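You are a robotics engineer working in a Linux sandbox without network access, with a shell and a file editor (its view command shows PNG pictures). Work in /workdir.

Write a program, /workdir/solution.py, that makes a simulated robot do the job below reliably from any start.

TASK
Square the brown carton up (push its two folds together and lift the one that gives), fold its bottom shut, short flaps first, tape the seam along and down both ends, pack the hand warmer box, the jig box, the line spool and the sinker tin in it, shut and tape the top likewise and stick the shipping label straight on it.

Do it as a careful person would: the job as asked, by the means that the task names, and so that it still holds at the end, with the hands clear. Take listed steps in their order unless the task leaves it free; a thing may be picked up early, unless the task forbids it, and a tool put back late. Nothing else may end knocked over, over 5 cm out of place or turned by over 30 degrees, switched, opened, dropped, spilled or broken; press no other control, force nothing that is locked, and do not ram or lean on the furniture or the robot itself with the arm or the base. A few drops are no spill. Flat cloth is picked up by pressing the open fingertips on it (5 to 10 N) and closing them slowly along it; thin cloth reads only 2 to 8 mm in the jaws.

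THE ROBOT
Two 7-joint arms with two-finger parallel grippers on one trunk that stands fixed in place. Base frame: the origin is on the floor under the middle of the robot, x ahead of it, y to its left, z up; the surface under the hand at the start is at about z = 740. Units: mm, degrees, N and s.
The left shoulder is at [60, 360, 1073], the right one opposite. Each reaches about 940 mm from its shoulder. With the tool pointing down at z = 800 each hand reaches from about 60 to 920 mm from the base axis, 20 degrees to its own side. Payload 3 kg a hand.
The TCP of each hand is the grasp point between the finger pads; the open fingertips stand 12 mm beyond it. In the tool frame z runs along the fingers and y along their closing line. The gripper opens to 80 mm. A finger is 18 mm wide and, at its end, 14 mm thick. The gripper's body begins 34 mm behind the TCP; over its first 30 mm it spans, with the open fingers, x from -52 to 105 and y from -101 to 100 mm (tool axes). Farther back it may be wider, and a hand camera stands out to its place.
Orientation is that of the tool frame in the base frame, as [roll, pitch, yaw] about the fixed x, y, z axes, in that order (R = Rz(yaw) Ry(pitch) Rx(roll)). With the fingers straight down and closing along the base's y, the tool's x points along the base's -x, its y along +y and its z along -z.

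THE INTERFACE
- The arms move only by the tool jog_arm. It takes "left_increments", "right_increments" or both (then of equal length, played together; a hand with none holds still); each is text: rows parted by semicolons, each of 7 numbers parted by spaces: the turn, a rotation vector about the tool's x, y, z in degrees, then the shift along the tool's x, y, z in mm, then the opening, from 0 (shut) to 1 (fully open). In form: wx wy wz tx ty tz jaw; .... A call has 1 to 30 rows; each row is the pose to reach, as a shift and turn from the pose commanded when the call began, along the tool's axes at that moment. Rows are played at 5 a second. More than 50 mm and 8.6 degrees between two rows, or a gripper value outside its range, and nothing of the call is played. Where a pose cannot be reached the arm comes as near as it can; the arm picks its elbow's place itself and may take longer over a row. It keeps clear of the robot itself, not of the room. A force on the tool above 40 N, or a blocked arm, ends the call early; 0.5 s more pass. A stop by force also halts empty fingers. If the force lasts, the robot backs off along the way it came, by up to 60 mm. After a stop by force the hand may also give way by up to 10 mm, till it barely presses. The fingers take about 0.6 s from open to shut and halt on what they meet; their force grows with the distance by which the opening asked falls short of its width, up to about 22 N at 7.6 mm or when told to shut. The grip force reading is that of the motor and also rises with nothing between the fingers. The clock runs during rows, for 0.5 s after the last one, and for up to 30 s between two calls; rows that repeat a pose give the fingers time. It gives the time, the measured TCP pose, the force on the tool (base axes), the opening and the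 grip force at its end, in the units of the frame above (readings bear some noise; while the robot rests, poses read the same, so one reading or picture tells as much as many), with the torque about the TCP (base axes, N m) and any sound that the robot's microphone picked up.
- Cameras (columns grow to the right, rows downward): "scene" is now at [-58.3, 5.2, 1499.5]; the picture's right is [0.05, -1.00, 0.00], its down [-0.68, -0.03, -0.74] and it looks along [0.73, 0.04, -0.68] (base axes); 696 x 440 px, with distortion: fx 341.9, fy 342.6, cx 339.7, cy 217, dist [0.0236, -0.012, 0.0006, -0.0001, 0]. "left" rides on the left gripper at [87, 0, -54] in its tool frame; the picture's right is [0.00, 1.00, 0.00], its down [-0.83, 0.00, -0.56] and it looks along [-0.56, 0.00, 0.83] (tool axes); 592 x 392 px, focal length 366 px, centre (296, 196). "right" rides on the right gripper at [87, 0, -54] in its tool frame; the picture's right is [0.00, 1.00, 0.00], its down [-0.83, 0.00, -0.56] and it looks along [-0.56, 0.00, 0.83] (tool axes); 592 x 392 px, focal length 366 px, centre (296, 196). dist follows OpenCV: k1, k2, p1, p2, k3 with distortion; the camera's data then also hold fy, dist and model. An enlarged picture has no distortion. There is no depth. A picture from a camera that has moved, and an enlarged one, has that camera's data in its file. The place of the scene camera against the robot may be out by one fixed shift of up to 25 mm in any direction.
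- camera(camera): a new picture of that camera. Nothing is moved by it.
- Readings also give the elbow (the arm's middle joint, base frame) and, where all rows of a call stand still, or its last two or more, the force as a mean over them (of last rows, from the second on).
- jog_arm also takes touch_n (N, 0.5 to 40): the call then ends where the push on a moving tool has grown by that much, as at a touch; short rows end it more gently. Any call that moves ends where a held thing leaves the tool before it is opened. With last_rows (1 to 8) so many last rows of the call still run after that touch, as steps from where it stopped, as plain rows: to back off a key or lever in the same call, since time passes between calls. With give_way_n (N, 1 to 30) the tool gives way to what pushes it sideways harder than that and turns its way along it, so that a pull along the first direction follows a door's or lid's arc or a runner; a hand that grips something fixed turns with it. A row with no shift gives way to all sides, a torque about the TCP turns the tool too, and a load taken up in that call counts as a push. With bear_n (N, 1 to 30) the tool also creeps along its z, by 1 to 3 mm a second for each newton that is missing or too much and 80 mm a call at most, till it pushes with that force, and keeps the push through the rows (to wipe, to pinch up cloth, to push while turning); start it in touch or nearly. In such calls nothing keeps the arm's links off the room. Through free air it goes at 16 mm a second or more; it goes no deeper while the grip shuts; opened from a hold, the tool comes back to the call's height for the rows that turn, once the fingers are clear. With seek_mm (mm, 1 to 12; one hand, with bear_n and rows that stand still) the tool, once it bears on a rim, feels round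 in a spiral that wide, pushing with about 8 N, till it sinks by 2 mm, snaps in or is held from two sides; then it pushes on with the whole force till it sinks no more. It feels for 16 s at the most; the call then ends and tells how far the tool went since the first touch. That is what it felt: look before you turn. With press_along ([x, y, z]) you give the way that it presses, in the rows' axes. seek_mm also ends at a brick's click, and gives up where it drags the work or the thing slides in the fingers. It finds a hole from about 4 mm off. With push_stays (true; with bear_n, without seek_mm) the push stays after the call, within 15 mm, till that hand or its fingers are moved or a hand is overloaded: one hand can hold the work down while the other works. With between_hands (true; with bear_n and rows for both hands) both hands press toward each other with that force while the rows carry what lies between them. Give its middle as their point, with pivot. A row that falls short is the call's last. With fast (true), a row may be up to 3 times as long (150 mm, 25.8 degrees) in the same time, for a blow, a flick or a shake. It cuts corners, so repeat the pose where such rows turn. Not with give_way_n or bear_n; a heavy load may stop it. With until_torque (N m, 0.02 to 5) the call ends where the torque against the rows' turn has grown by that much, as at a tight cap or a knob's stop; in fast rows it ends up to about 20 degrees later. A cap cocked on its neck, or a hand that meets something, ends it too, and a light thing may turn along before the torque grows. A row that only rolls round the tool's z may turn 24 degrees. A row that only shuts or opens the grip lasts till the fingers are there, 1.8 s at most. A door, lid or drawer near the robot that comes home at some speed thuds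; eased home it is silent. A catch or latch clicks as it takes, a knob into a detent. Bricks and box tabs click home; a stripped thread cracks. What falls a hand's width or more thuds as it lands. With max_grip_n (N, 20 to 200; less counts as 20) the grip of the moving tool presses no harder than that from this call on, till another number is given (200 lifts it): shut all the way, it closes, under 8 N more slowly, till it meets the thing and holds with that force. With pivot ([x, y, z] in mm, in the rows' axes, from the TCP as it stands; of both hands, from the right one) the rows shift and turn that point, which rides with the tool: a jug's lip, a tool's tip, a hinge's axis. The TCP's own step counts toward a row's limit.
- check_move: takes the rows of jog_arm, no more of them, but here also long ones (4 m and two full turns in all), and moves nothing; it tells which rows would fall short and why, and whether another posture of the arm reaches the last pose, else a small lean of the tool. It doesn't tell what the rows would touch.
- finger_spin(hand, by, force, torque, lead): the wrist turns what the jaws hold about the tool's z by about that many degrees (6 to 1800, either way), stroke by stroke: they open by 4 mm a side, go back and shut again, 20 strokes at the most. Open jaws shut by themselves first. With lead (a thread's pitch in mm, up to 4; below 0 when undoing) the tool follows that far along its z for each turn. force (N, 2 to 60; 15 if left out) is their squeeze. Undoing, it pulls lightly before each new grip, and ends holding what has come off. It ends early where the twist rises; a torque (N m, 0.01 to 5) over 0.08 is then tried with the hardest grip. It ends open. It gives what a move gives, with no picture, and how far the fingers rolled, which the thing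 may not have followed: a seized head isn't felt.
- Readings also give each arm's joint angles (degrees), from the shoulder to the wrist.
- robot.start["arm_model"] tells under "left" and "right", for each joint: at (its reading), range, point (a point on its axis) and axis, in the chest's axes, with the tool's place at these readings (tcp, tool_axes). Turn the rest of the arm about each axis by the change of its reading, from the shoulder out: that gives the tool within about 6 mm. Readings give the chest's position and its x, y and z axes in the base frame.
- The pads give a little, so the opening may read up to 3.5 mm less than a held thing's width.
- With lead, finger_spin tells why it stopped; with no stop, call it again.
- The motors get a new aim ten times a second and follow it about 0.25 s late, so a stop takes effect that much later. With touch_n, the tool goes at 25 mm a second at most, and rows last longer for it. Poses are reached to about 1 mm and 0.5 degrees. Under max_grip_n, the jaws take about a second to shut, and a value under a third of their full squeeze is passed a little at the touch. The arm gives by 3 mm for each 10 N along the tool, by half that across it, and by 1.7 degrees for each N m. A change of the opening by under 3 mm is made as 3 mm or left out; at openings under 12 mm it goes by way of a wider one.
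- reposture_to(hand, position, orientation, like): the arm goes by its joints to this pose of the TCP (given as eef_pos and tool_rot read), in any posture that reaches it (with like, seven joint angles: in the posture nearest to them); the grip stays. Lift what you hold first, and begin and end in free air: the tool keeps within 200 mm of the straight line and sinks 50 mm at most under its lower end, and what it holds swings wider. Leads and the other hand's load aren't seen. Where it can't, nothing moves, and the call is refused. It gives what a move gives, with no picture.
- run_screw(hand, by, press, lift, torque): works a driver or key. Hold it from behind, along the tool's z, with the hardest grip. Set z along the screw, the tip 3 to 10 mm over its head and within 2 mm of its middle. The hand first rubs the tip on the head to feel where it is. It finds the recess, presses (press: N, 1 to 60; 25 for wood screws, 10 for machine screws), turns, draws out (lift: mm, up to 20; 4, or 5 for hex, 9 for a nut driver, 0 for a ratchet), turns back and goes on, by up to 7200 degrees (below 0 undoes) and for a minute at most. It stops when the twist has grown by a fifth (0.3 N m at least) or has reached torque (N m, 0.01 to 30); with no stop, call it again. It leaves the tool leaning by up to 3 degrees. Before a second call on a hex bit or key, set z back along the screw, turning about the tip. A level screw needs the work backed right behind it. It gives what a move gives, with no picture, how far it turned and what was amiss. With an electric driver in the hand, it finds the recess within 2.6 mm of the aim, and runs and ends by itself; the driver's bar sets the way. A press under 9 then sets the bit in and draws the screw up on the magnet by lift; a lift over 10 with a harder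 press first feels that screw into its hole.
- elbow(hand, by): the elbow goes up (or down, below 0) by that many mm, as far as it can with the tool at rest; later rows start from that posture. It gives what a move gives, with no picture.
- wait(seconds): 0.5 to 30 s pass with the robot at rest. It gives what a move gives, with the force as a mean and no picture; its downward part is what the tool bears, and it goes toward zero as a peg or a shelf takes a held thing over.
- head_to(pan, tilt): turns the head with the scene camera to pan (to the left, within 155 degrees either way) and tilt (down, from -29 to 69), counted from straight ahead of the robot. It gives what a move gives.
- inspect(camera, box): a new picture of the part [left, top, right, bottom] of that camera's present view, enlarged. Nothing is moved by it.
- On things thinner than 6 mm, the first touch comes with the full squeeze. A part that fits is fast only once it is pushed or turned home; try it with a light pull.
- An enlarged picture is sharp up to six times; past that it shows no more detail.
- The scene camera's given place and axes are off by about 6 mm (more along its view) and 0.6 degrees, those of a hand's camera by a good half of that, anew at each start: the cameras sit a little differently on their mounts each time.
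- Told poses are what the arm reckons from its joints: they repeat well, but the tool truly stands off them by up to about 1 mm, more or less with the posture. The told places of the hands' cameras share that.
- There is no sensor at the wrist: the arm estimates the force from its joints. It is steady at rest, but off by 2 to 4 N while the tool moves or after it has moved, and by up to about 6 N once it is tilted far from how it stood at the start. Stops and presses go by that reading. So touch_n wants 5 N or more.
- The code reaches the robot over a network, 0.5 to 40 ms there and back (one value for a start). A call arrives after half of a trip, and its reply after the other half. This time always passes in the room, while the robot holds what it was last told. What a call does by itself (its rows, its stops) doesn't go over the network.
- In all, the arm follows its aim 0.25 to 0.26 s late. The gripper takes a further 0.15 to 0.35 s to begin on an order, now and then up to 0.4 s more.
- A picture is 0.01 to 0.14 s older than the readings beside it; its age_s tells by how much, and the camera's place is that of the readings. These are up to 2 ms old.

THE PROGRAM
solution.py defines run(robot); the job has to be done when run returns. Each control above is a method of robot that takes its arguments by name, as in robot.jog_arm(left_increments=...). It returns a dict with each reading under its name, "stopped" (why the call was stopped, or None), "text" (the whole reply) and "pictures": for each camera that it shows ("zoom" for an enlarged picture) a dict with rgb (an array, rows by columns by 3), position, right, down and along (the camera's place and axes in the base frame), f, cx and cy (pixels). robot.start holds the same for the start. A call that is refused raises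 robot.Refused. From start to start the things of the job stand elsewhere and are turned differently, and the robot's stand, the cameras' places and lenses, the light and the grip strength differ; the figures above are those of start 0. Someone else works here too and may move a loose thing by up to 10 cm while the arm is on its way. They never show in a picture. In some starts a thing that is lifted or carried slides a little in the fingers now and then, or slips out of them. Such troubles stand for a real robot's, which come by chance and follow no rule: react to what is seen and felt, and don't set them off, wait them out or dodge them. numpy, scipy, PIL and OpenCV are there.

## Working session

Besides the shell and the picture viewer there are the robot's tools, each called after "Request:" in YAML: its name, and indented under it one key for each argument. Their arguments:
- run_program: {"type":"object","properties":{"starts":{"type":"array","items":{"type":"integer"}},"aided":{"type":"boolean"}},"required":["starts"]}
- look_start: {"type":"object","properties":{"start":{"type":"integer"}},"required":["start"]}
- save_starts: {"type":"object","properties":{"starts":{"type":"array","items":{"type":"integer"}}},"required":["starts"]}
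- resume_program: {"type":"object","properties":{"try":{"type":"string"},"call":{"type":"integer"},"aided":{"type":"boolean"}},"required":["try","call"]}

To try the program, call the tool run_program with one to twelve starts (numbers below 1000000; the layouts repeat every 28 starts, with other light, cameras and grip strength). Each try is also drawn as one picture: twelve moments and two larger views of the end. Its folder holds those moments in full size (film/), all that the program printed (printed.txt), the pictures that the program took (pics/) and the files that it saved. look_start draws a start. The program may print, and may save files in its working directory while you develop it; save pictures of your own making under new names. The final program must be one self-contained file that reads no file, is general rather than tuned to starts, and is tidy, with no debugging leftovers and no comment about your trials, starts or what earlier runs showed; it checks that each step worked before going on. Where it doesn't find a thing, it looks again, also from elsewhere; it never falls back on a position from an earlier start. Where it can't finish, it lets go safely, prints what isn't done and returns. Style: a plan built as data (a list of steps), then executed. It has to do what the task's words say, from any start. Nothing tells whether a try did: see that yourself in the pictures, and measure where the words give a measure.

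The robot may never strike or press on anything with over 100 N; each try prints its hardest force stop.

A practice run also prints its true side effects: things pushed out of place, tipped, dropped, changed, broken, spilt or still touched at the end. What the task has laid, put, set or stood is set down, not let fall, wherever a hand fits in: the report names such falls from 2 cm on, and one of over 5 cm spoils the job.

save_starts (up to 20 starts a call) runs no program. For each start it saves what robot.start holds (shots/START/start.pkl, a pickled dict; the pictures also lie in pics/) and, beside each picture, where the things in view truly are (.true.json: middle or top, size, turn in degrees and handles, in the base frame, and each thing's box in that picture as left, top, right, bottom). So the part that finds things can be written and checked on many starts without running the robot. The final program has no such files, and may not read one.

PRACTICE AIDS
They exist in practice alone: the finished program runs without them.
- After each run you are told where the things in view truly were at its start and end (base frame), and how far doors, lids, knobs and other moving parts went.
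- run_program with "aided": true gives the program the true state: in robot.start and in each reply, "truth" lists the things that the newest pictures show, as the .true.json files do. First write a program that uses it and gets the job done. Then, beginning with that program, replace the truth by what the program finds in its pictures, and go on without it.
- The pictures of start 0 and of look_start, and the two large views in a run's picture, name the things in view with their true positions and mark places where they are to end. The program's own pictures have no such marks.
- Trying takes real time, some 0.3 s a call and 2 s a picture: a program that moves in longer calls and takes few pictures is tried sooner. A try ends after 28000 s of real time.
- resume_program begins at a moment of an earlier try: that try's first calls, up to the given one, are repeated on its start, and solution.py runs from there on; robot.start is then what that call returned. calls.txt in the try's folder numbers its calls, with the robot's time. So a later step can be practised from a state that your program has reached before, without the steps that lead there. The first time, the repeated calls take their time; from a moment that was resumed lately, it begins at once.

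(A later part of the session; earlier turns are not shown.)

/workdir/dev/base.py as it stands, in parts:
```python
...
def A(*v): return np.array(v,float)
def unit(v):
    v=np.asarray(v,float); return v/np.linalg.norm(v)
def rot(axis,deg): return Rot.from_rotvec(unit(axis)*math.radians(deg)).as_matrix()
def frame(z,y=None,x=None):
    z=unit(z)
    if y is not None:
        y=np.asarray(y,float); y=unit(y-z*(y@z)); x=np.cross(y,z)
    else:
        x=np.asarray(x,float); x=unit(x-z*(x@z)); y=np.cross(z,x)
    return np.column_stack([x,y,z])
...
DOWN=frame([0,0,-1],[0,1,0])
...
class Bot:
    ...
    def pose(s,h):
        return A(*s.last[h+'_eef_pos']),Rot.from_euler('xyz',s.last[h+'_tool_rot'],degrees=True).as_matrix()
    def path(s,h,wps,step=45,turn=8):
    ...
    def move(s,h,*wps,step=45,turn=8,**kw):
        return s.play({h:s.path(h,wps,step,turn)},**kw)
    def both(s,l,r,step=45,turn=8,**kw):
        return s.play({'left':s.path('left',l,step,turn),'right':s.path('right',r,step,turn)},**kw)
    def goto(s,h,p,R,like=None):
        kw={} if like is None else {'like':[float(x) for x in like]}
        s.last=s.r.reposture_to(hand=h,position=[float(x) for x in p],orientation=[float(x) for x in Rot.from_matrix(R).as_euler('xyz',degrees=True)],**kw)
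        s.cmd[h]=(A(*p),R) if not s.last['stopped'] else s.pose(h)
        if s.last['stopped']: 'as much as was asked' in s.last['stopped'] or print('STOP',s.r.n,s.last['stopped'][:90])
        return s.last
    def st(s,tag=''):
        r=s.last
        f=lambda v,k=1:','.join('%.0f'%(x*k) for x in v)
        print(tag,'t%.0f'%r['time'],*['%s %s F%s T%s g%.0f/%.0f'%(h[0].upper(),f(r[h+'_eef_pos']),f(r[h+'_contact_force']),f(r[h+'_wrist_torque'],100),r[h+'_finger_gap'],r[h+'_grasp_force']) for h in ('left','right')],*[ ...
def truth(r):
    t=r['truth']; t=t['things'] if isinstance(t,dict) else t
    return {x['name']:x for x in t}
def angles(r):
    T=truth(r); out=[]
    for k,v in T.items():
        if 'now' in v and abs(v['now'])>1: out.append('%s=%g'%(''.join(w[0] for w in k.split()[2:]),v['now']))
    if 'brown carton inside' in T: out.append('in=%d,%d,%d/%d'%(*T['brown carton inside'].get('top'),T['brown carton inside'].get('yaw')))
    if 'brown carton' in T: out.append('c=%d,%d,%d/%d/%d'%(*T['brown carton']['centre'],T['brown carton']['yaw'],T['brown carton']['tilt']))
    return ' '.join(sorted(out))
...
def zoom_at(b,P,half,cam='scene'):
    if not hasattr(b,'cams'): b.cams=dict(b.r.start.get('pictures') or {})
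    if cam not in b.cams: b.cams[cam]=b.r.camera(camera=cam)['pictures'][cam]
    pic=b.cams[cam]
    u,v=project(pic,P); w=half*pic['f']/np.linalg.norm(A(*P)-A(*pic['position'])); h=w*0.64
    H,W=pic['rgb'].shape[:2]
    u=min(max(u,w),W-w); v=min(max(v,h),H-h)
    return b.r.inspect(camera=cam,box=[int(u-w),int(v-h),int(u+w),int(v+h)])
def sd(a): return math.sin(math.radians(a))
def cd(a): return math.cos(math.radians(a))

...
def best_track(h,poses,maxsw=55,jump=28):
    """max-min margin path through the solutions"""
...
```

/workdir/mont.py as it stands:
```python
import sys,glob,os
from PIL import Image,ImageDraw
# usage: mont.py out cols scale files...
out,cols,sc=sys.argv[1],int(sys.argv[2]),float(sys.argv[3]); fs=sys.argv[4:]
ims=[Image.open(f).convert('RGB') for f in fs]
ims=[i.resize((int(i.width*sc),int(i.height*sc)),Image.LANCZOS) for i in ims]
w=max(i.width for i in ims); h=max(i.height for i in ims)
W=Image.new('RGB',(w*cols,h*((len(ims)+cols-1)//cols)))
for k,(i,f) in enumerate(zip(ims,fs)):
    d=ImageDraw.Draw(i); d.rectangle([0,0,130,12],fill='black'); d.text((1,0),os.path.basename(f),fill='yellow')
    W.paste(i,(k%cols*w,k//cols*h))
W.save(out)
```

View /workdir/pics/m.png

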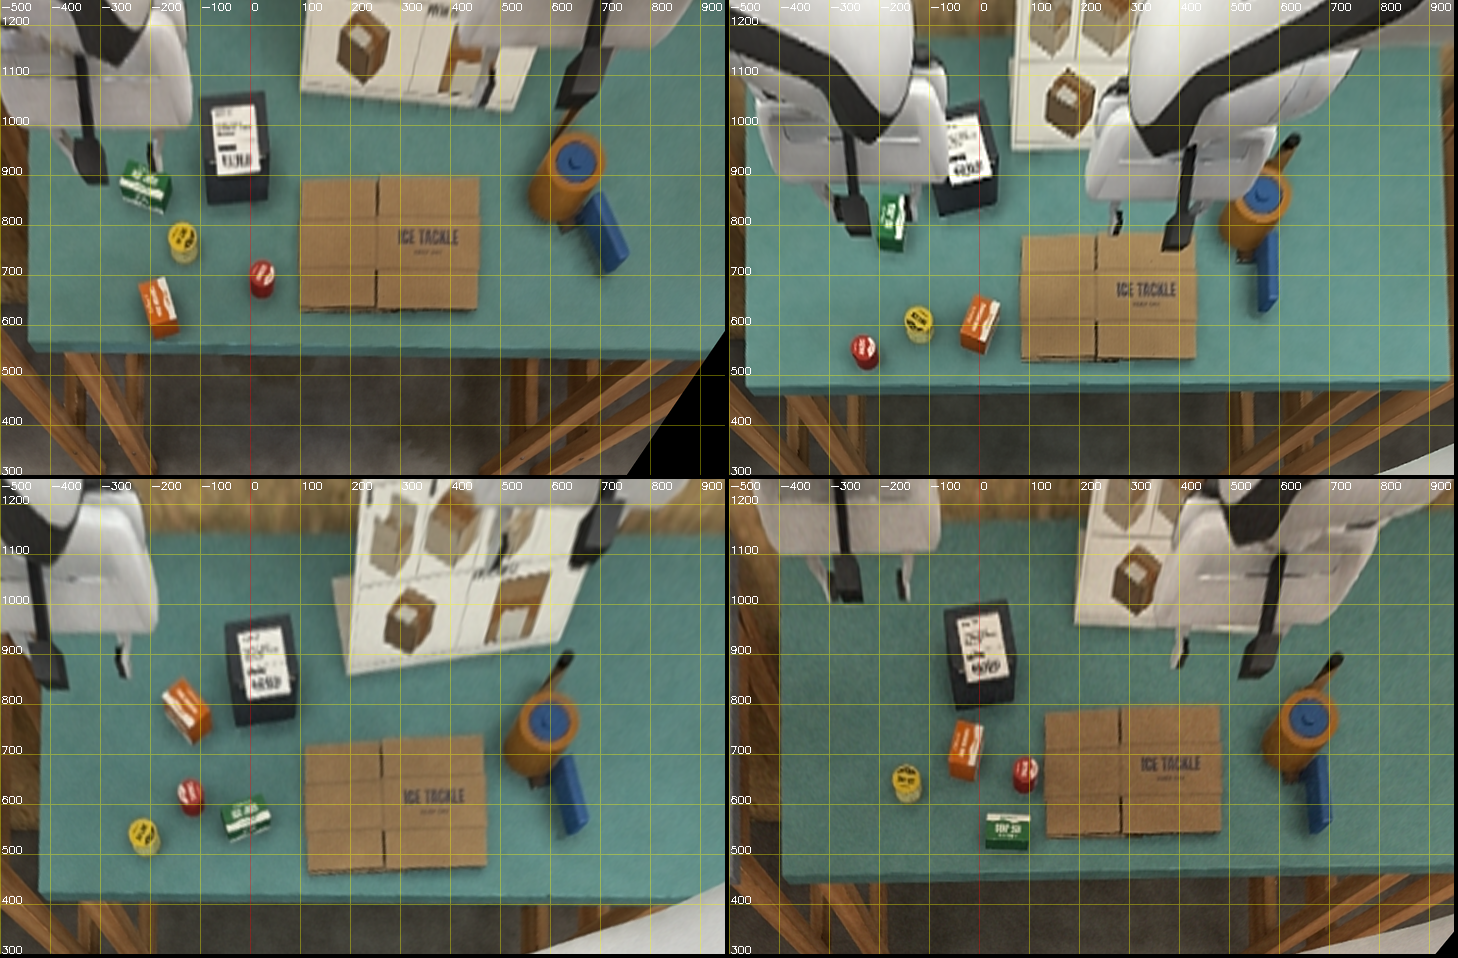

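```bash
cd /workdir; cat >> dev/base.py <<'E'

def peek(b,tag,P,half=260):
    r=zoom_at(b,P,half); b.st(tag); print('    ',angles(r)); return r
def squeeze_pose(o,n,w,half,beta=45,jaw=1):
    """hand whose open fingertips press along n on the wall that stands half from o; w: the way it points within the wall"""
    R=frame(n*cd(beta)+w*sd(beta),x=-n*sd(beta)+w*cd(beta))
    return (o-n*half-R@A(-9,0,12),R,jaw)
E
cat > dev/k1.py <<'E'
import sys; sys.path.insert(0,'/workdir/dev')
from base import *
for W in ([560,-100],[620,-130],[690,-100],[750,-175],[650,-275]):
  for a in (90,110,135):
    u=rot(Z,a)@X; f=np.cross(u,Z); out=[]
    for beta in (30,45):
      for lo in (-45,-60):
        for h,n in (('left',-u),('right',u)):
            ps=[squeeze_pose(A(*W,z),n,-Z*cd(t)+f*sd(t),104,beta)[:2] for t,z in zip(np.linspace(lo+90,lo,7),[820,860,890,890,890,880,867])]
            out.append('%s%d/%d:%3.0f'%(h[0],beta,lo,best_track(h,ps)[0]))
    print(W,a,*out)
E
python dev/k1.py
```

```text
[560, -100] 90 l30/-45: 19 r30/-45: 12 l30/-60: 32 r30/-60: 26 l45/-45: 16 r45/-45: 19 l45/-60: 34 r45/-60: 28
[560, -100] 110 l30/-45: -2 r30/-45: 24 l30/-60: 10 r30/-60: 35 l45/-45: -5 r45/-45: 20 l45/-60: 10 r45/-60: 36
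[560, -100] 135 l30/-45: -4 r30/-45:-99 l30/-60: -8 r30/-60:-99 l45/-45: 13 r45/-45:-99 l45/-60: 13 r45/-60:-99
[620, -130] 90 l30/-45: 22 r30/-45: 18 l30/-60: 36 r30/-60: 30 l45/-45: 20 r45/-45: 20 l45/-60: 39 r45/-60: 26
[620, -130] 110 l30/-45:  1 r30/-45: 27 l30/-60: 14 r30/-60: 28 l45/-45: -1 r45/-45: 25 l45/-60: 15 r45/-60:-99
[620, -130] 135 l30/-45: -1 r30/-45:-99 l30/-60: -6 r30/-60:-99 l45/-45: 19 r45/-45:-99 l45/-60: 15 r45/-60:-99
[690, -100] 90 l30/-45: 26 r30/-45: 22 l30/-60: 37 r30/-60: 34 l45/-45: 12 r45/-45: 22 l45/-60: 15 r45/-60: 27
[690, -100] 110 l30/-45:  9 r30/-45:-99 l30/-60: 23 r30/-60:-99 l45/-45:  3 r45/-45:-99 l45/-60: 23 r45/-60:-99
[690, -100] 135 l30/-45:  0 r30/-45:-99 l30/-60: -4 r30/-60:-99 l45/-45:  8 r45/-45:-99 l45/-60: 16 r45/-60:-99
[750, -175] 90 l30/-45:-99 r30/-45: 24 l30/-60:-99 r30/-60:-99 l45/-45:-99 r45/-45:-99 l45/-60:-99 r45/-60:-99
[750, -175] 110 l30/-45: 11 r30/-45:-99 l30/-60: 28 r30/-60:-99 l45/-45:  9 r45/-45:-99 l45/-60: 33 r45/-60:-99
[750, -175] 135 l30/-45:  8 r30/-45:-99 l30/-60:  4 r30/-60:-99 l45/-45: 19 r45/-45:-99 l45/-60: 30 r45/-60:-99
[650, -275] 90 l30/-45: 24 r30/-45: 24 l30/-60: 31 r30/-60: 36 l45/-45: 19 r45/-45: 21 l45/-60:-99 r45/-60: 31
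[650, -275] 110 l30/-45: -7 r30/-45:-99 l30/-60:  8 r30/-60:-99 l45/-45: 11 r45/-45:-99 l45/-60: 25 r45/-60:-99
[650, -275] 135 l30/-45:  1 r30/-45:-99 l30/-60:  4 r30/-60:-99 l45/-45: 18 r45/-45:-99 l45/-60: 25 r45/-60:-99
```

```bash
cd /workdir; cat > dev/d1.py <<'E'
def square(b,c,ex,ey):
    def left(tl,dy=0,dz=0):
        R=frame(-Z*cd(tl)-ey*sd(tl),x=ey)
        return (c+ey*(102+dy)+Z*(4+dz+18*(sd(tl)-sd(12)))-R@A(-9,0,12),R,0.75)
    RR=frame(-Z*cd(10)+ey*sd(10),y=ey)
    pR=c-ey*(250+8)+Z*9.2-RR@A(0,-40,12)
    b.both([left(12,8,80)],[(pR+Z*80,RR,1)])
    b.both([left(12,6,15)],[(pR+Z*15,RR,1)])
    b.both([left(12,6)],[(pR,RR,1)],step=6)
    b.move('left',left(12))
    b.move('right',(pR+ey*25,),touch_n=6,step=4)
    p0=b.cmd['right'][0]+ey*9
    def arc(th):
        slide=np.interp(th,[15,30,55,75,90,150],[0,4,7,12,14,14])
        return p0+ey*150*(1-cd(th))+Z*(150*sd(th)-slide)
    b.move('right',(p0,))
    for a0,a1 in [(0,12),(12,55),(55,105)]:
        aa=np.linspace(a0,a1,9)[1:]
        b.both([left(np.interp(a,[30,70],[12,25]),max(0,a-78)*1.3,max(0,a-95)*3) for a in aa],[(arc(a),) for a in aa])
        peek(b,a1,c+Z*70)
    b.move('left',left(25,150,200))
    b.move('right',*[(arc(a),) for a in np.linspace(105,138,6)]); peek(b,'lim',c+Z*70)
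    b.last=b.r.wait(seconds=25); peek(b,'held',c+Z*70)
    b.move('right',*[(arc(a),) for a in np.linspace(138,80,10)])
    b.move('right',(b.cmd['right'][0]-ey*10+Z*50,))
    return peek(b,'free',c+Z*70)
def turn(b,o0,u0,o1,u1,t0,t1,off,gap=0.5):
    """off: grip point in (forward, up) at the start"""
    def poses(s,half,lift=0):
        u=unit(u0+(u1-u0)*s); f=np.cross(u,Z); t=t0+(t1-t0)*s; R=rot(u,t0-t)
        g=o0+(o1-o0)*s+R@(f*off[0]+Z*off[1])+Z*lift; w=-Z*cd(t)+f*sd(t)
        return squeeze_pose(g,-u,w,half,jaw=gap),squeeze_pose(g,u,w,half,jaw=gap)
    def go(*ps,**kw): b.both([p[0] for p in ps],[p[1] for p in ps],**kw)
    seq=[poses(0,130,120),poses(0,130)]+[poses(s,100,30) for s in np.linspace(0,1,7)]+[poses(1,130)]
    for i,h in enumerate(('left','right')):
        m,qs=best_track(h,[p[i][:2] for p in seq]); print(h,m,qs[0].round())
        b.move(h,(None,None,gap)); b.goto(h,*seq[0][i][:2],like=qs[0][:7])
    go(poses(0,130)); go(poses(0,110),step=8); go(poses(0,100),step=3); b.st('squeezed')
    go(poses(0,100,15),step=8)
    go(*[poses(s,100,15+45*math.sin(math.pi*s)) for s in np.linspace(0,1,14)[1:]]); peek(b,'turned',o1)
    go(poses(1,100,0),step=4); b.st('down')
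    go(poses(1,115),step=5); go(poses(1,150,30),poses(1,160,150))
    return peek(b,'free',o1)
def run(robot):
    b=Bot(robot)
    b.both([([500,300,1050],)],[([500,-500,1050],)])
    T=truth(b.r.camera(camera='scene')); t=T['brown carton']; yaw=t['yaw']+90
    ex=rot(Z,yaw)@X; ey=rot(Z,yaw)@Y
    c=A(*t['centre']); c[2]=740
    r=square(b,c,ex,ey); T=truth(r)
    o=(A(*T['brown carton']['centre'])+A(*T['brown carton back wall']['centre']))/2
    turn(b,o,ey,A(640,-100,867),Y,38,-52,(0,20))
E
cat dev/base.py dev/d1.py > solution.py
```

```text
(no output)
```

Request:
run_program:
  starts: [6]
  aided: true

```text
start 6: the program crashed; ended at 2 s after 2 calls; force stops 0; side effects: none; picture: runs/018_start6/film.png
truly, at the start (base frame, mm): hand warmer box middle [706.0, 147.0, 757.0], turned -56.0 degrees; brown carton inside top [655.0, -125.0, 818.0], turned -90.0 degrees; jig box middle [605.0, 282.0, 753.0], turned 141.0 degrees; line spool middle [577.0, 178.0, 752.0], turned -171.0 degrees; sinker tin middle [710.0, 272.0, 754.0], turned -8.0 degrees; shipping label middle [851.0, 89.0, 815.0], turned -100.0 degrees; brown carton back bottom flap middle [611.0, -275.0, 751.0], turned to 0.0 degrees (shut 90.0, open 0.0); brown carton front bottom flap middle [611.0, -125.0, 742.0], turned to 0.0 degrees (shut 90.0, open 0.0); brown carton left bottom flap middle [615.0, -100.0, 748.0], turned to 0.0 degrees (shut 90.0, open 0.0); brown carton back wall middle [700.0, -275.0, 751.0], turned to 178.0 degrees (shut 90.0, open 0.0); brown carton left wall middle [700.0, -100.0, 748.0], turned to 2.0 degrees (shut 90.0, open 0.0); brown carton back top flap middle [789.0, -275.0, 751.0], turned to 0.0 degrees (shut 90.0, open 0.0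); brown carton left top flap middle [785.0, -100.0, 748.0], turned to 0.0 degrees (shut 90.0, open 0.0); brown carton front top flap middle [789.0, -125.0, 742.0], turned to 0.0 degrees (shut 90.0, open 0.0); blue tape gun middle [749.0, -461.0, 769.0], turned 6.0 degrees
truly, at the end (base frame, mm): hand warmer box middle [706.0, 147.0, 757.0], turned -56.0 degrees; brown carton inside top [655.0, -125.0, 818.0], turned -90.0 degrees; jig box middle [605.0, 282.0, 753.0], turned 141.0 degrees; line spool middle [577.0, 178.0, 752.0], turned -171.0 degrees; sinker tin middle [710.0, 272.0, 754.0], turned -8.0 degrees; shipping label middle [851.0, 89.0, 815.0], turned -100.0 degrees; brown carton right bottom flap middle [615.0, -300.0, 744.0], turned to -0.0 degrees (shut 90.0, open 0.0); brown carton back bottom flap middle [611.0, -275.0, 751.0], turned to 0.0 degrees (shut 90.0, open 0.0); blue tape gun middle [749.0, -461.0, 769.0], turned 6.0 degrees; brown carton right wall middle [700.0, -300.0, 744.0], turned to 2.0 degrees (shut 90.0, open 0.0); brown carton back wall middle [700.0, -275.0, 751.0], turned to 178.0 degrees (shut 90.0, open 0.0)
truly, parts that move: brown carton back bottom flap turns from 90 (shut) to 0 (open) degrees: 0 at the start, 0 to 0 on the way, 0 at the end; brown carton front bottom flap turns from 90 (shut) to 0 (open) degrees: 0 at the start, 0 to 0 on the way, 0 at the end; brown carton left bottom flap turns from 90 (shut) to 0 (open) degrees: 0 at the start, 0 to 0 on the way, 0 at the end; brown carton back wall turns from 90 (shut) to 0 (open) degrees: 178 at the start, 178 to 178 on the way, 178 at the end; brown carton left wall turns from 90 (shut) to 0 (open) degrees: 2 at the start, 2 to 2 on the way, 2 at the end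; brown carton back top flap turns from 90 (shut) to 0 (open) degrees: 0 at the start, 0 to 0 on the way, 0 at the end; brown carton left top flap turns from 90 (shut) to 0 (open) degrees: 0 at the start, 0 to 0 on the way, 0 at the end; brown carton front top flap turns from 90 (shut) to 0 (open) degrees: 0 at the start, 0 to 0 on the way, 0 at the end
Traceback (most recent call last):
  File "solution.py", line 260, in run
    T=truth(b.r.camera(camera='scene')); t=T['brown carton']; yaw=t['yaw']+90
                                           ~^^^^^^^^^^^^^^^^
KeyError: 'brown carton'
```

```bash
cd /workdir; python - <<'E'
s=open('dev/d1.py').read()
i=s.index('def run(robot)')
s=s[:i]+'''def run(robot):
    b=Bot(robot)
    ex,ey=X,Y; c=A(700,-125,740)
    r=square(b,c,ex,ey); T=truth(r)
    o=c+A(0,-9,78)
    turn(b,o,ey,A(640,-100,867),Y,38,-52,(0,20))
'''
open('dev/d1.py','w').write(s)
E
cat dev/base.py dev/d1.py > solution.py
```

```text
(no output)
```

Request:
run_program:
  starts: [6]
  aided: true

```text
start 6: the program ran to its end; ended at 69 s after 34 calls; force stops 0; side effects: none; picture: runs/019_start6/film.png
truly, at the start (base frame, mm): hand warmer box middle [706.0, 147.0, 757.0], turned -56.0 degrees; brown carton inside top [655.0, -125.0, 818.0], turned -90.0 degrees; jig box middle [605.0, 282.0, 753.0], turned 141.0 degrees; line spool middle [577.0, 178.0, 752.0], turned -171.0 degrees; sinker tin middle [710.0, 272.0, 754.0], turned -8.0 degrees; shipping label middle [851.0, 89.0, 815.0], turned -100.0 degrees; brown carton back bottom flap middle [611.0, -275.0, 751.0], turned to 0.0 degrees (shut 90.0, open 0.0); brown carton front bottom flap middle [611.0, -125.0, 742.0], turned to 0.0 degrees (shut 90.0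, open 0.0); brown carton left bottom flap middle [615.0, -100.0, 748.0], turned to 0.0 degrees (shut 90.0, open 0.0); brown carton back wall middle [700.0, -275.0, 751.0], turned to 178.0 degrees (shut 90.0, open 0.0); brown carton left wall middle [700.0, -100.0, 748.0], turned to 2.0 degrees (shut 90.0, open 0.0); brown carton back top flap middle [789.0, -275.0, 751.0], turned to 0.0 degrees (shut 90.0, open 0.0); brown carton left top flap middle [785.0, -100.0, 748.0], turned to 0.0 degrees (shut 90.0, open 0.0); brown carton front top flap middle [789.0, -125.0, 742.0], turned to 0.0 degrees (shut 90.0, open 0.0); blue tape gun middle [749.0, -461.0, 769.0], turned 6.0 degrees
truly, at the end (base frame, mm): brown carton middle [627.0, -124.0, 742.0], turned -90.0 degrees; hand warmer box middle [706.0, 171.0, 757.0], turned -57.0 degrees; jig box middle [605.0, 282.0, 753.0], turned 141.0 degrees; line spool middle [577.0, 178.0, 752.0], turned -171.0 degrees; sinker tin middle [710.0, 272.0, 754.0], turned -8.0 degrees; shipping label middle [851.0, 90.0, 815.0], turned -101.0 degrees; brown carton back wall middle [627.0, -118.0, 895.0], turned to 87.8 degrees (shut 90.0, open 0.0); brown carton back top flap middle [716.0, -118.0, 894.0], turned to 1.5 degrees (shut 90.0, open 0.0); brown carton right wall middle [627.0, -223.0, 819.0], turned to 92.2 degrees (shut 90.0, open 0.0); brown carton right top flap middle [712.0, -222.0, 818.0], turned to 1.5 degrees (shut 90.0, open 0.0); brown carton left wall middle [626.0, -19.0, 819.0], turned to 92.2 degrees (shut 90.0, open 0.0); brown carton left top flap middle [711.0, -20.0, 819.0], turned to 1.1 degrees (shut 90.0, open 0.0); brown carton back bottom flap middle [538.0, -119.0, 895.0], turned to 0.1 degrees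 (shut 90.0, open 0.0); brown carton right bottom flap middle [542.0, -223.0, 819.0], turned to 0.0 degrees (shut 90.0, open 0.0); brown carton left bottom flap middle [541.0, -20.0, 819.0], turned to -0.0 degrees (shut 90.0, open 0.0); brown carton front top flap middle [716.0, -124.0, 742.0], turned to 0.9 degrees (shut 90.0, open 0.0)
truly, parts that move: brown carton back bottom flap turns from 90 (shut) to 0 (open) degrees: 0 at the start, 0 to 0.1 on the way, 0.1 at the end; brown carton front bottom flap turns from 90 (shut) to 0 (open) degrees: 0 at the start, 0 to 1.2 on the way, 1.2 at the end; brown carton left bottom flap turns from 90 (shut) to 0 (open) degrees: 0 at the start, 0 to 0 on the way, -0 at the end; brown carton back wall turns from 90 (shut) to 0 (open) degrees: 178 at the start, 45 to 178 on the way, 87.8 at the end; brown carton left wall turns from 90 (shut) to 0 (open) degrees: 2 at the start, 2 to 135.1 on the way, 92.2 at the end; brown carton back top flap turns from 90 (shut) to 0 (open) degrees: 0 at the start, -8.3 to 1.5 on the way, 1.5 at the end; brown carton left top flap turns from 90 (shut) to 0 (open) degrees: 0 at the start, 0 to 13.3 on the way, 1.1 at the end; brown carton front top flap turns from 90 (shut) to 0 (open) degrees: 0 at the start, 0 to 0.9 on the way, 0.9 at the end
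12 t10 L 702,-4,754 F-0,12,0 T-30,-26,-13 g60/0 R 700,-325,799 F1,-8,0 T-26,5,-6 g80/0
     bw=177.9 c=701,-115,751/-90/5 in=657,-108,827/-90 lw=2.1
55 t13 L 702,-5,758 F-2,8,5 T43,-19,8 g60/0 R 700,-263,887 F1,-4,4 T-46,11,9 g80/0
     bw=121.5 c=701,-119,745/-90/2 in=656,-121,821/-90 lw=58.5 rw=58.5
105 t15 L 700,26,786 F-0,-1,-0 T0,-56,-35 g60/0 R 699,-135,901 F-0,-1,2 T9,7,-5 g80/0
     bw=53.8 c=699,-139,760/-90/10 in=654,-153,835/-90 lw=126.2 rw=126.2
lim t18 L 700,142,956 F-1,1,-0 T-8,-20,1 g60/0 R 703,-68,869 F-2,-12,25 T-133,31,-17 g80/0
     btf=-7.2 bw=45 c=691,-111,742/-96/0 in=646,-106,818/-96 ltf=11.9 lw=135.1 rw=135.1
held t44 L 700,142,956 F-0,1,-0 T-7,-20,3 g60/0 R 702,-65,869 F-3,-7,23 T-118,-4,-26 g80/0
     btf=-8.3 bw=45 c=690,-108,742/-96/0 in=646,-103,818/-96 ltf=13.3 lw=135 rw=135
free t47 L 700,142,956 F-1,2,-0 T-21,-11,4 g60/0 R 699,-210,953 F1,2,-1 T-16,17,-1 g80/0
     btf=-1.2 bw=87.8 c=691,-129,742/-97/0 in=647,-124,818/-97 lw=92.2 rw=92.2
left 35.77789875944213 [  46.   30.  -21.  105.  105.   33. -165.  -10.]
right 27.836161000954817 [ -45.   28.   49.  119.   69.   29. -169.   21.]
squeezed t61 L 699,-16,838 F2,6,-1 T-12,-8,22 g40/0 R 699,-252,840 F2,-4,0 T-22,25,6 g40/0
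turned t65 L 662,18,883 F-0,8,-1 T8,-20,33 g40/1 R 663,-218,884 F3,-4,3 T-30,24,43 g40/0
     btf=1.5 bw=78.6 c=627,-124,742/-89/0 in=582,-125,819/-89 ltf=1.1 lw=101.4 rtf=3 rw=101.4
down t66 L 663,20,880 F-5,14,23 T-19,3,40 g42/10 R 662,-219,869 F2,-7,2 T-36,22,22 g40/0
free t69 L 662,75,1018 F0,2,-1 T-5,-22,30 g40/0 R 662,-275,1019 F1,0,-0 T-7,29,34 g40/0
     btf=1.5 bw=87.8 c=627,-124,742/-90/0 in=582,-124,818/-90 ltf=1.1 lw=92.2 rtf=1.5 rw=92.2
```

```bash
cd /workdir; python mont.py pics/m.png 4 0.55 runs/019_start6/pics/*zoom.png; tail -14 runs/019_start6/log.txt | cut -c1-250
```

```text
21 jog_arm {'left_increments': 1} | L 700,142,956 F-1,2,-0 T-20,-13,4 g40/0 R 699,-210,954 F0,2,-1 T-19,16,-3 g80/0 | 
22 reposture_to {'hand': 'left', 'position': [698.6939847876457, 10.849242404917499, 959.6716232425697], 'orientation': [132.14684038906586, 33.86291398096766, 58.380993462535436], 'like': [45.73499654919616, 30.074399904521954, -20.979795311832444, 
23 jog_arm {'right_increments': 1} | L 699,11,960 F1,2,-0 T-18,-20,14 g40/0 R 699,-210,954 F0,1,-0 T-18,15,-11 g40/0 | 
24 reposture_to {'hand': 'right', 'position': [698.6939847876457, -278.8492424049175, 959.6716232425697], 'orientation': [-132.14684038906586, 33.86291398096766, -58.38099346253545], 'like': [-44.80745703672753, 27.503762228536438, 49.46682208070943,
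25 jog_arm {'left_increments': 3, 'right_increments': 3} | L 699,11,840 F-0,2,-2 T-18,-27,33 g40/0 R 699,-278,840 F2,2,-1 T-16,21,-8 g40/0 | 
26 jog_arm {'left_increments': 3, 'right_increments': 3} | L 699,-9,840 F0,2,1 T7,1,28 g40/0 R 699,-259,840 F2,3,-1 T-18,30,-5 g40/0 | 
27 jog_arm {'left_increments': 4, 'right_increments': 4} | L 699,-16,838 F2,6,-1 T-12,-8,22 g40/0 R 699,-252,840 F2,-4,0 T-22,25,6 g40/0 | 
28 jog_arm {'left_increments': 2, 'right_increments': 2} | L 699,-16,854 F1,7,-1 T-14,-24,25 g40/0 R 698,-252,854 F2,-3,-1 T-5,19,0 g40/0 | 
29 jog_arm {'left_increments': 13, 'right_increments': 13} | L 662,18,883 F-0,8,-1 T8,-20,33 g40/1 R 663,-218,884 F3,-4,3 T-30,24,43 g40/0 | 
30 inspect {'camera': 'scene', 'box': [296, 155, 469, 266]} |  | 3.98 times; it has an f, cx and cy of its own
31 jog_arm {'left_increments': 4, 'right_increments': 4} | L 663,20,880 F-5,14,23 T-19,3,40 g42/10 R 662,-219,869 F2,-7,2 T-36,22,22 g40/0 | 
32 jog_arm {'left_increments': 3, 'right_increments': 3} | L 663,31,877 F-2,7,17 T-22,-16,21 g42/7 R 661,-229,868 F0,1,0 T-20,31,25 g40/0 | 
33 jog_arm {'left_increments': 5, 'right_increments': 5} | L 662,75,1018 F0,2,-1 T-5,-22,30 g40/0 R 662,-275,1019 F1,0,-0 T-7,29,34 g40/0 | 
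34 inspect {'camera': 'scene', 'box': [296, 155, 469, 266]} |  | 3.98 times; it has an f, cx and cy of its own
```

View /workdir/pics/m.png

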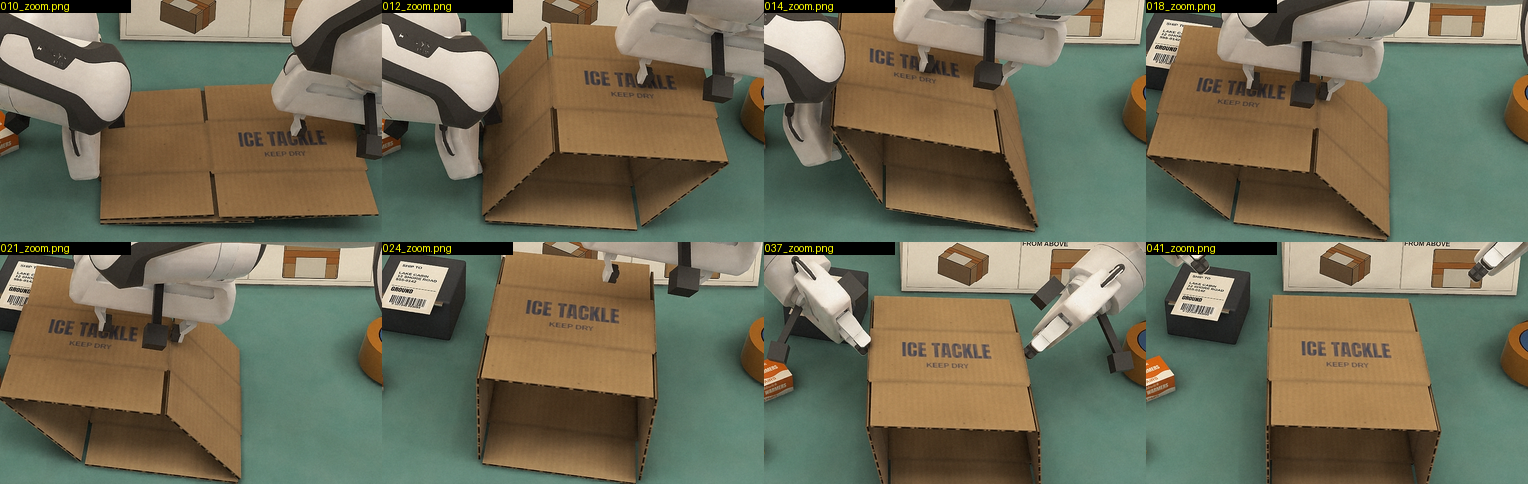

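```bash
cd /workdir; cat > dev/d2.py <<'E'
def run(robot):
    b=Bot(robot); b.jaw={'left':.5,'right':.5}
    def sh(dy,dz,**kw): b.both([(b.cmd['left'][0]+A(0,-dy,dz),)],[(b.cmd['right'][0]+A(0,dy,dz),)],**kw)
    o=A(690,-130,820)
    def pk(t):
        r=peek(b,t,o); T=truth(r); print('      ',[T[k]['centre'] for k in T if 'back wall' in k])
    pk('0')
    for dy in (0,4,4):
        sh(dy+(2 if dy==0 else 0),0,step=2); sh(0,30,step=6); pk('up'); b.last=b.r.wait(seconds=3); pk('wait'); sh(0,-30,step=6)
E
cat dev/base.py dev/d2.py > solution.py
```

```text
(no output)
```

Request:
resume_program:
  try: "019_start6"
  call: 27
  aided: true

```text
start 6: the program ran to its end; ended at 83 s after 20 calls; force stops 0; side effects: parcel right is still touched; parcel left is still touched; picture: runs/020_start6/film.png
truly, at the start (base frame, mm): hand warmer box middle [706.0, 147.0, 757.0], turned -56.0 degrees; brown carton inside top [655.0, -125.0, 818.0], turned -90.0 degrees; jig box middle [605.0, 282.0, 753.0], turned 141.0 degrees; line spool middle [577.0, 178.0, 752.0], turned -171.0 degrees; sinker tin middle [710.0, 272.0, 754.0], turned -8.0 degrees; shipping label middle [851.0, 89.0, 815.0], turned -100.0 degrees; brown carton back bottom flap middle [611.0, -275.0, 751.0], turned to 0.0 degrees (shut 90.0, open 0.0); brown carton front bottom flap middle [611.0, -125.0, 742.0], turned to 0.0 degrees (shut 90.0, open 0.0); brown carton left bottom flap middle [615.0, -100.0, 748.0], turned to 0.0 degrees (shut 90.0, open 0.0); brown carton back wall middle [700.0, -275.0, 751.0], turned to 178.0 degrees (shut 90.0, open 0.0); brown carton left wall middle [700.0, -100.0, 748.0], turned to 2.0 degrees (shut 90.0, open 0.0);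 brown carton back top flap middle [789.0, -275.0, 751.0], turned to 0.0 degrees (shut 90.0, open 0.0); brown carton left top flap middle [785.0, -100.0, 748.0], turned to 0.0 degrees (shut 90.0, open 0.0); brown carton front top flap middle [789.0, -125.0, 742.0], turned to 0.0 degrees (shut 90.0, open 0.0); blue tape gun middle [749.0, -461.0, 769.0], turned 6.0 degrees
truly, at the end (base frame, mm): brown carton middle [682.0, -135.0, 742.0], turned -91.0 degrees; hand warmer box middle [706.0, 171.0, 757.0], turned -57.0 degrees; jig box middle [605.0, 282.0, 753.0], turned 141.0 degrees; line spool middle [577.0, 178.0, 752.0], turned -171.0 degrees; sinker tin middle [710.0, 272.0, 754.0], turned -8.0 degrees; shipping label middle [851.0, 90.0, 815.0], turned -101.0 degrees; brown carton left wall middle [683.0, -32.0, 819.0], turned to 90.7 degrees (shut 90.0, open 0.0); brown carton right wall middle [681.0, -236.0, 819.0], turned to 90.7 degrees (shut 90.0, open 0.0); brown carton right top flap middle [766.0, -237.0, 819.0], turned to 0.0 degrees (shut 90.0, open 0.0); brown carton left top flap middle [768.0, -34.0, 819.0], turned to 1.1 degrees (shut 90.0, open 0.0); brown carton left bottom flap middle [598.0, -31.0, 819.0], turned to -0.0 degrees (shut 90.0, open 0.0); brown carton right bottom flap middle [596.0, -235.0, 819.0], turned to 0.0 degrees (shut 90.0, open 0.0); brown carton back wall middle [682.0, -133.0, 895.0], turned to 89.3 degrees (shut 90.0, open 0.0); brown carton back top flap middle [771.0, -134.0, 896.0], turned to -1.2 degrees (shut 90.0, open 0.0); brown carton front top flap middle [771.0, -136.0, 742.0], turned to 0.7 degrees (shut 90.0, open 0.0); brown carton back bottom flap middle [593.0, -132.0, 895.0], turned to 0.0 degrees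 (shut 90.0, open 0.0)
truly, parts that move: brown carton back bottom flap turns from 90 (shut) to 0 (open) degrees: 0 at the start, 0 to 0 on the way, 0 at the end; brown carton front bottom flap turns from 90 (shut) to 0 (open) degrees: 0 at the start, 0 to 1.3 on the way, 1.2 at the end; brown carton left bottom flap turns from 90 (shut) to 0 (open) degrees: 0 at the start, 0 to 0 on the way, -0 at the end; brown carton back wall turns from 90 (shut) to 0 (open) degrees: 178 at the start, 45 to 178 on the way, 89.3 at the end; brown carton left wall turns from 90 (shut) to 0 (open) degrees: 2 at the start, 2 to 135.1 on the way, 90.7 at the end; brown carton back top flap turns from 90 (shut) to 0 (open) degrees: 0 at the start, -8.3 to 0 on the way, -1.2 at the end; brown carton left top flap turns from 90 (shut) to 0 (open) degrees: 0 at the start, 0 to 13.3 on the way, 1.1 at the end; brown carton front top flap turns from 90 (shut) to 0 (open) degrees: 0 at the start, 0 to 0.7 on the way, 0.7 at the end
0 t61 L 699,-16,839 F2,6,-1 T-12,-8,22 g40/0 R 699,-252,840 F2,-4,0 T-22,25,6 g40/0
     btf=-1.2 bw=86.9 c=684,-138,742/-92/0 in=640,-136,818/-92 ltf=1.2 lw=93.1 rw=93.1
       [[684.0, -130.0, 895.0]]
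up t63 L 700,-16,868 F1,11,-1 T-20,-19,19 g40/0 R 699,-252,869 F1,-6,-0 T-19,22,-6 g40/0
     btf=-1.2 bw=88.7 c=682,-136,742/-91/0 in=638,-135,818/-91 ltf=1.2 lw=91.3 rw=91.3
       [[683.0, -132.0, 895.0]]
wait t67 L 700,-16,868 F1,12,-1 T-20,-18,19 g40/0 R 699,-252,869 F1,-7,-0 T-19,21,-6 g40/0
     btf=-1.2 bw=88.7 c=682,-136,742/-91/0 in=638,-135,818/-91 ltf=1.2 lw=91.3 rw=91.3
       [[683.0, -132.0, 895.0]]
up t71 L 701,-16,868 F1,16,-2 T-8,-17,12 g40/0 R 700,-252,869 F1,-13,-1 T-12,22,1 g40/0
     btf=-1.2 bw=89.2 c=682,-135,742/-91/0 in=638,-135,818/-91 ltf=1.1 lw=90.8 rw=90.8
       [[682.0, -133.0, 895.0]]
wait t74 L 701,-16,869 F0,16,-2 T-6,-22,17 g40/0 R 699,-252,869 F1,-12,-1 T-14,22,1 g40/0
     btf=-1.2 bw=89.2 c=682,-135,742/-91/0 in=638,-135,818/-91 ltf=1.1 lw=90.8 rw=90.8
       [[682.0, -133.0, 895.0]]
up t78 L 701,-16,868 F0,20,-2 T-6,-32,25 g40/0 R 700,-251,869 F1,-16,-0 T-21,17,0 g40/0
     btf=-1.2 bw=89.3 c=682,-135,742/-91/0 in=637,-134,818/-91 ltf=1.1 lw=90.7 rw=90.7
       [[682.0, -132.0, 895.0]]
wait t82 L 701,-16,868 F0,20,-2 T-8,-33,25 g40/0 R 700,-251,869 F1,-16,-1 T-18,15,-1 g40/0
     btf=-1.2 bw=89.3 c=682,-135,742/-91/0 in=637,-134,818/-91 ltf=1.1 lw=90.7 rw=90.7
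       [[682.0, -133.0, 895.0]]
```

```bash
cd /workdir; grep jog runs/020_start6/log.txt | cut -c50-200; python mont.py pics/m.png 2 0.9 $(ls runs/020_start6/pics/*zoom.png | sed -n '1p;7p')
```

```text
s': 2} | L 699,-16,839 F2,9,-1 T-15,-10,17 g40/0 R 700,-252,840 F2,-6,-0 T-18,25,5 g40/0 | 
s': 5} | L 700,-16,868 F1,11,-1 T-20,-19,19 g40/0 R 699,-252,869 F1,-6,-0 T-19,22,-6 g40/0 | 
s': 5} | L 700,-16,839 F-0,10,0 T-6,-20,45 g40/0 R 699,-252,840 F1,-6,-1 T-20,23,-8 g40/0 | 
s': 2} | L 700,-16,838 F0,15,-0 T-6,-18,41 g40/0 R 700,-252,840 F1,-12,-1 T-20,17,-10 g40/0 | 
ts': 5} | L 701,-16,868 F1,16,-2 T-8,-17,12 g40/0 R 700,-252,869 F1,-13,-1 T-12,22,1 g40/0 | 
ts': 5} | L 701,-16,839 F1,16,-0 T-21,-23,17 g40/0 R 699,-252,840 F0,-12,1 T-33,17,-13 g40/0 | 
ts': 2} | L 701,-16,839 F0,22,-1 T-19,-29,21 g40/0 R 700,-252,840 F2,-18,0 T-27,23,5 g40/0 | 
ts': 5} | L 701,-16,868 F0,20,-2 T-6,-32,25 g40/0 R 700,-251,869 F1,-16,-0 T-21,17,0 g40/0 | 
ts': 5} | L 701,-16,838 F1,22,-3 T-18,-34,25 g40/0 R 700,-252,839 F1,-18,0 T-15,23,1 g40/0 | 
```

View /workdir/pics/m.png

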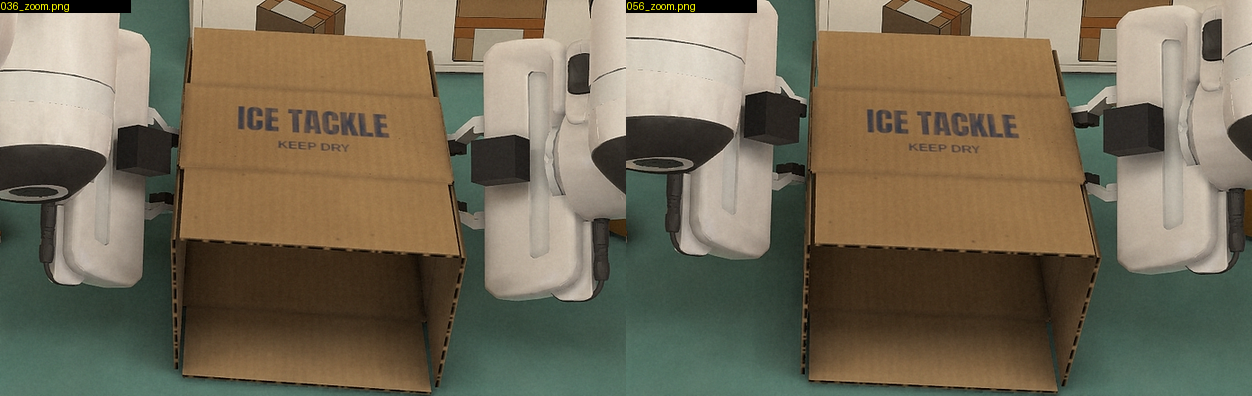

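```bash
cd /workdir; cat > dev/e1.py <<'E'
def run(robot):
    b=Bot(robot); h='right'
    def F(): return A(*b.last[h+'_contact_force'])
    def test(tag,P,R,tip,jaw):
        p=A(*P)-R@A(*tip)
        b.move(h,(p+Z*40,R,jaw)); b.move(h,(p+Z*6,),(None,),(None,),step=15); F0=F()
        b.move(h,(p-Z*10,),touch_n=8,step=4); p=b.cmd[h][0]-Z*6
        b.move(h,(p,),step=2)
        b.move(h,(p+X*14,),(None,),(None,),step=3); F1=F()-F0; x1=b.pose(h)[0][0]
        c1=truth(zoom_at(b,A(700,-200,750),200)).get('brown carton inside',{}).get('top')
        b.move(h,(p-X*6,),(None,),(None,),step=3); F2=F()-F0; x2=b.pose(h)[0][0]
        print(tag,F1.round(1),F2.round(1),'mu %.2f'%((F2[0]-F1[0])/(F1[2]+F2[2])),'moved %.1f of 20'%(x1-x2),c1)
        b.move(h,(p+Z*40,))
    for name,P in (('back',(700,-290,752)),('left',(700,-130,752)),('table',(600,-420,740))):
        test(name+' end shut',P,DOWN,(0,0,12),0)
        test(name+' edge45',P,frame(-Z+Y,x=-Y-Z*-0.0) if False else frame(-Z+Y,x=-Y+Z*0),(9,0,12),0.5) if False else None
        R=frame(-Z+Y,x=Y+Z); test(name+' camup 45',P,R,(-9,0,12),0.5)
        R=frame(-Z+Y*0.3,x=Y+Z*.3); test(name+' camup 17',P,R,(-9,0,12),0.5)
        R=frame(-Z+Y*0.3,y=Y); test(name+' back 17',P,R,(0,-14,12),0)
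E
cat dev/base.py dev/e1.py > solution.py
```

```text
(no output)
```

Request:
run_program:
  starts: [6]
  aided: true

```text
start 6: the program ran to its end; ended at 132 s after 96 calls; force stops 3, the hardest at 46 N; side effects: none; picture: runs/021_start6/film.png
truly, at the start (base frame, mm): hand warmer box middle [706.0, 147.0, 757.0], turned -56.0 degrees; brown carton inside top [655.0, -125.0, 818.0], turned -90.0 degrees; jig box middle [605.0, 282.0, 753.0], turned 141.0 degrees; line spool middle [577.0, 178.0, 752.0], turned -171.0 degrees; sinker tin middle [710.0, 272.0, 754.0], turned -8.0 degrees; shipping label middle [851.0, 89.0, 815.0], turned -100.0 degrees; brown carton back bottom flap middle [611.0, -275.0, 751.0], turned to 0.0 degrees (shut 90.0, open 0.0); brown carton front bottom flap middle [611.0, -125.0, 742.0], turned to 0.0 degrees (shut 90.0, open 0.0); brown carton left bottom flap middle [615.0, -100.0, 748.0], turned to 0.0 degrees (shut 90.0, open 0.0); brown carton back wall middle [700.0, -275.0, 751.0], turned to 178.0 degrees (shut 90.0, open 0.0); brown carton left wall middle [700.0, -100.0, 748.0], turned to 2.0 degrees (shut 90.0, open 0.0); brown carton back top flap middle [789.0, -275.0, 751.0], turned to 0.0 degrees (shut 90.0, open 0.0); brown carton left top flap middle [785.0, -100.0, 748.0], turned to 0.0 degrees (shut 90.0, open 0.0); brown carton front top flap middle [789.0, -125.0, 742.0], turned to 0.0 degrees (shut 90.0, open 0.0); blue tape gun middle [749.0, -461.0, 769.0], turned 6.0 degrees
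truly, at the end (base frame, mm): brown carton middle [692.0, -125.0, 742.0], turned -94.0 degrees; hand warmer box middle [706.0, 147.0, 757.0], turned -56.0 degrees; brown carton inside top [647.0, -121.0, 818.0], turned -94.0 degrees; jig box middle [605.0, 282.0, 753.0], turned 141.0 degrees; line spool middle [577.0, 178.0, 752.0], turned -171.0 degrees; sinker tin middle [710.0, 272.0, 754.0], turned -8.0 degrees; shipping label middle [851.0, 89.0, 815.0], turned -100.0 degrees; brown carton right bottom flap middle [595.0, -293.0, 744.0], turned to 0.0 degrees (shut 90.0, open 0.0); brown carton right wall middle [680.0, -299.0, 744.0], turned to 2.0 degrees (shut 90.0, open 0.0); brown carton back bottom flap middle [593.0, -268.0, 751.0], turned to 0.0 degrees (shut 90.0, open 0.0); brown carton back wall middle [681.0, -274.0, 751.0], turned to 178.0 degrees (shut 90.0, open 0.0); blue tape gun middle [756.0, -462.0, 769.0], turned 4.0 degrees; brown carton back top flap middle [770.0, -280.0, 751.0], turned to 0.0 degrees (shut 90.0, open 0.0); brown carton front bottom flap middle [603.0, -118.0, 742.0], turned to 0.1 degrees (shut 90.0, open 0.0); brown carton left bottom flap middle [609.0, -94.0, 748.0], turned to 0.0 degrees (shut 90.0, open 0.0); brown carton left wall middle [693.0, -99.0, 748.0], turned to 2.0 degrees (shut 90.0, open 0.0)
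truly, parts that move: brown carton back bottom flap turns from 90 (shut) to 0 (open) degrees: 0 at the start, 0 to 0 on the way, 0 at the end; brown carton front bottom flap turns from 90 (shut) to 0 (open) degrees: 0 at the start, 0 to 0.1 on the way, 0.1 at the end; brown carton left bottom flap turns from 90 (shut) to 0 (open) degrees: 0 at the start, 0 to 0 on the way, 0 at the end; brown carton back wall turns from 90 (shut) to 0 (open) degrees: 178 at the start, 178 to 178 on the way, 178 at the end; brown carton left wall turns from 90 (shut) to 0 (open) degrees: 2 at the start, 2 to 2 on the way, 2 at the end; brown carton back top flap turns from 90 (shut) to 0 (open) degrees: 0 at the start, 0 to 0 on the way, 0 at the end; brown carton left top flap turns from 90 (shut) to 0 (open) degrees: 0 at the start, 0 to 0 on the way, 0 at the end; brown carton front top flap turns from 90 (shut) to 0 (open) degrees: 0 at the start, 0 to 0.1 on the way, 0.1 at the end
back end shut [-4.8  0.3 12.1] [2.6 0.8 7.5] mu 0.38 moved 17.2 of 20 [666.0, -128.0, 822.0]
back camup 45 [-5.7  0.6 14. ] [ 4.2  0.4 11.2] mu 0.39 moved 16.3 of 20 [666.0, -127.0, 822.0]
back camup 17 [-3.9 -0.7 11.8] [ 4.1 -1.7  9.5] mu 0.38 moved 17.4 of 20 [667.0, -126.0, 822.0]
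back back 17 [-4.2 -1.3 10.2] [ 4.9 -0.9  9.4] mu 0.46 moved 17.7 of 20 [668.0, -126.0, 822.0]
left end shut [-5.1 -1.9 12. ] [ 3.7 -1.2  9. ] mu 0.42 moved 16.4 of 20 [671.0, -120.0, 818.0]
left camup 45 [-1.2  1.  10.7] [-1.8  1.4 12.6] mu -0.03 moved 20.5 of 20 [654.0, -121.0, 818.0]
left camup 17 [-4.8  1.5 10.9] [4.4 0.7 9.2] mu 0.46 moved 17.5 of 20 [667.0, -120.0, 818.0]
left back 17 [-4.8  0.1 10.3] [ 3.5 -0.7  9.2] mu 0.43 moved 16.7 of 20 [665.0, -120.0, 818.0]
STOP 69 stopped in row 3 (right hand): the force on the tool passed its limit at 40 N (the reading
table end shut [-0.8  1.   1.9] [8.2 2.1 9.6] mu 0.78 moved 3.3 of 20 [647.0, -121.0, 818.0]
STOP 75 stopped in row 2 (right hand): the force on the tool passed its limit at 46 N (the reading
table camup 45 [  2.5  -2.7 -20.2] [  9.6  -3.5 -22.3] mu -0.17 moved 17.7 of 20 [647.0, -121.0, 818.0]
STOP 85 stopped in row 4 (right hand): the force on the tool passed its limit at 40 N (the reading
table camup 17 [0.4 0.2 0.1] [ 9.9  0.5 11. ] mu 0.86 moved 5.8 of 20 [647.0, -121.0, 818.0]
table back 17 [-1.1  0.9 -1. ] [ 3.5  1.7 -3.2] mu -1.10 moved 17.9 of 20 [647.0, -121.0, 818.0]
```

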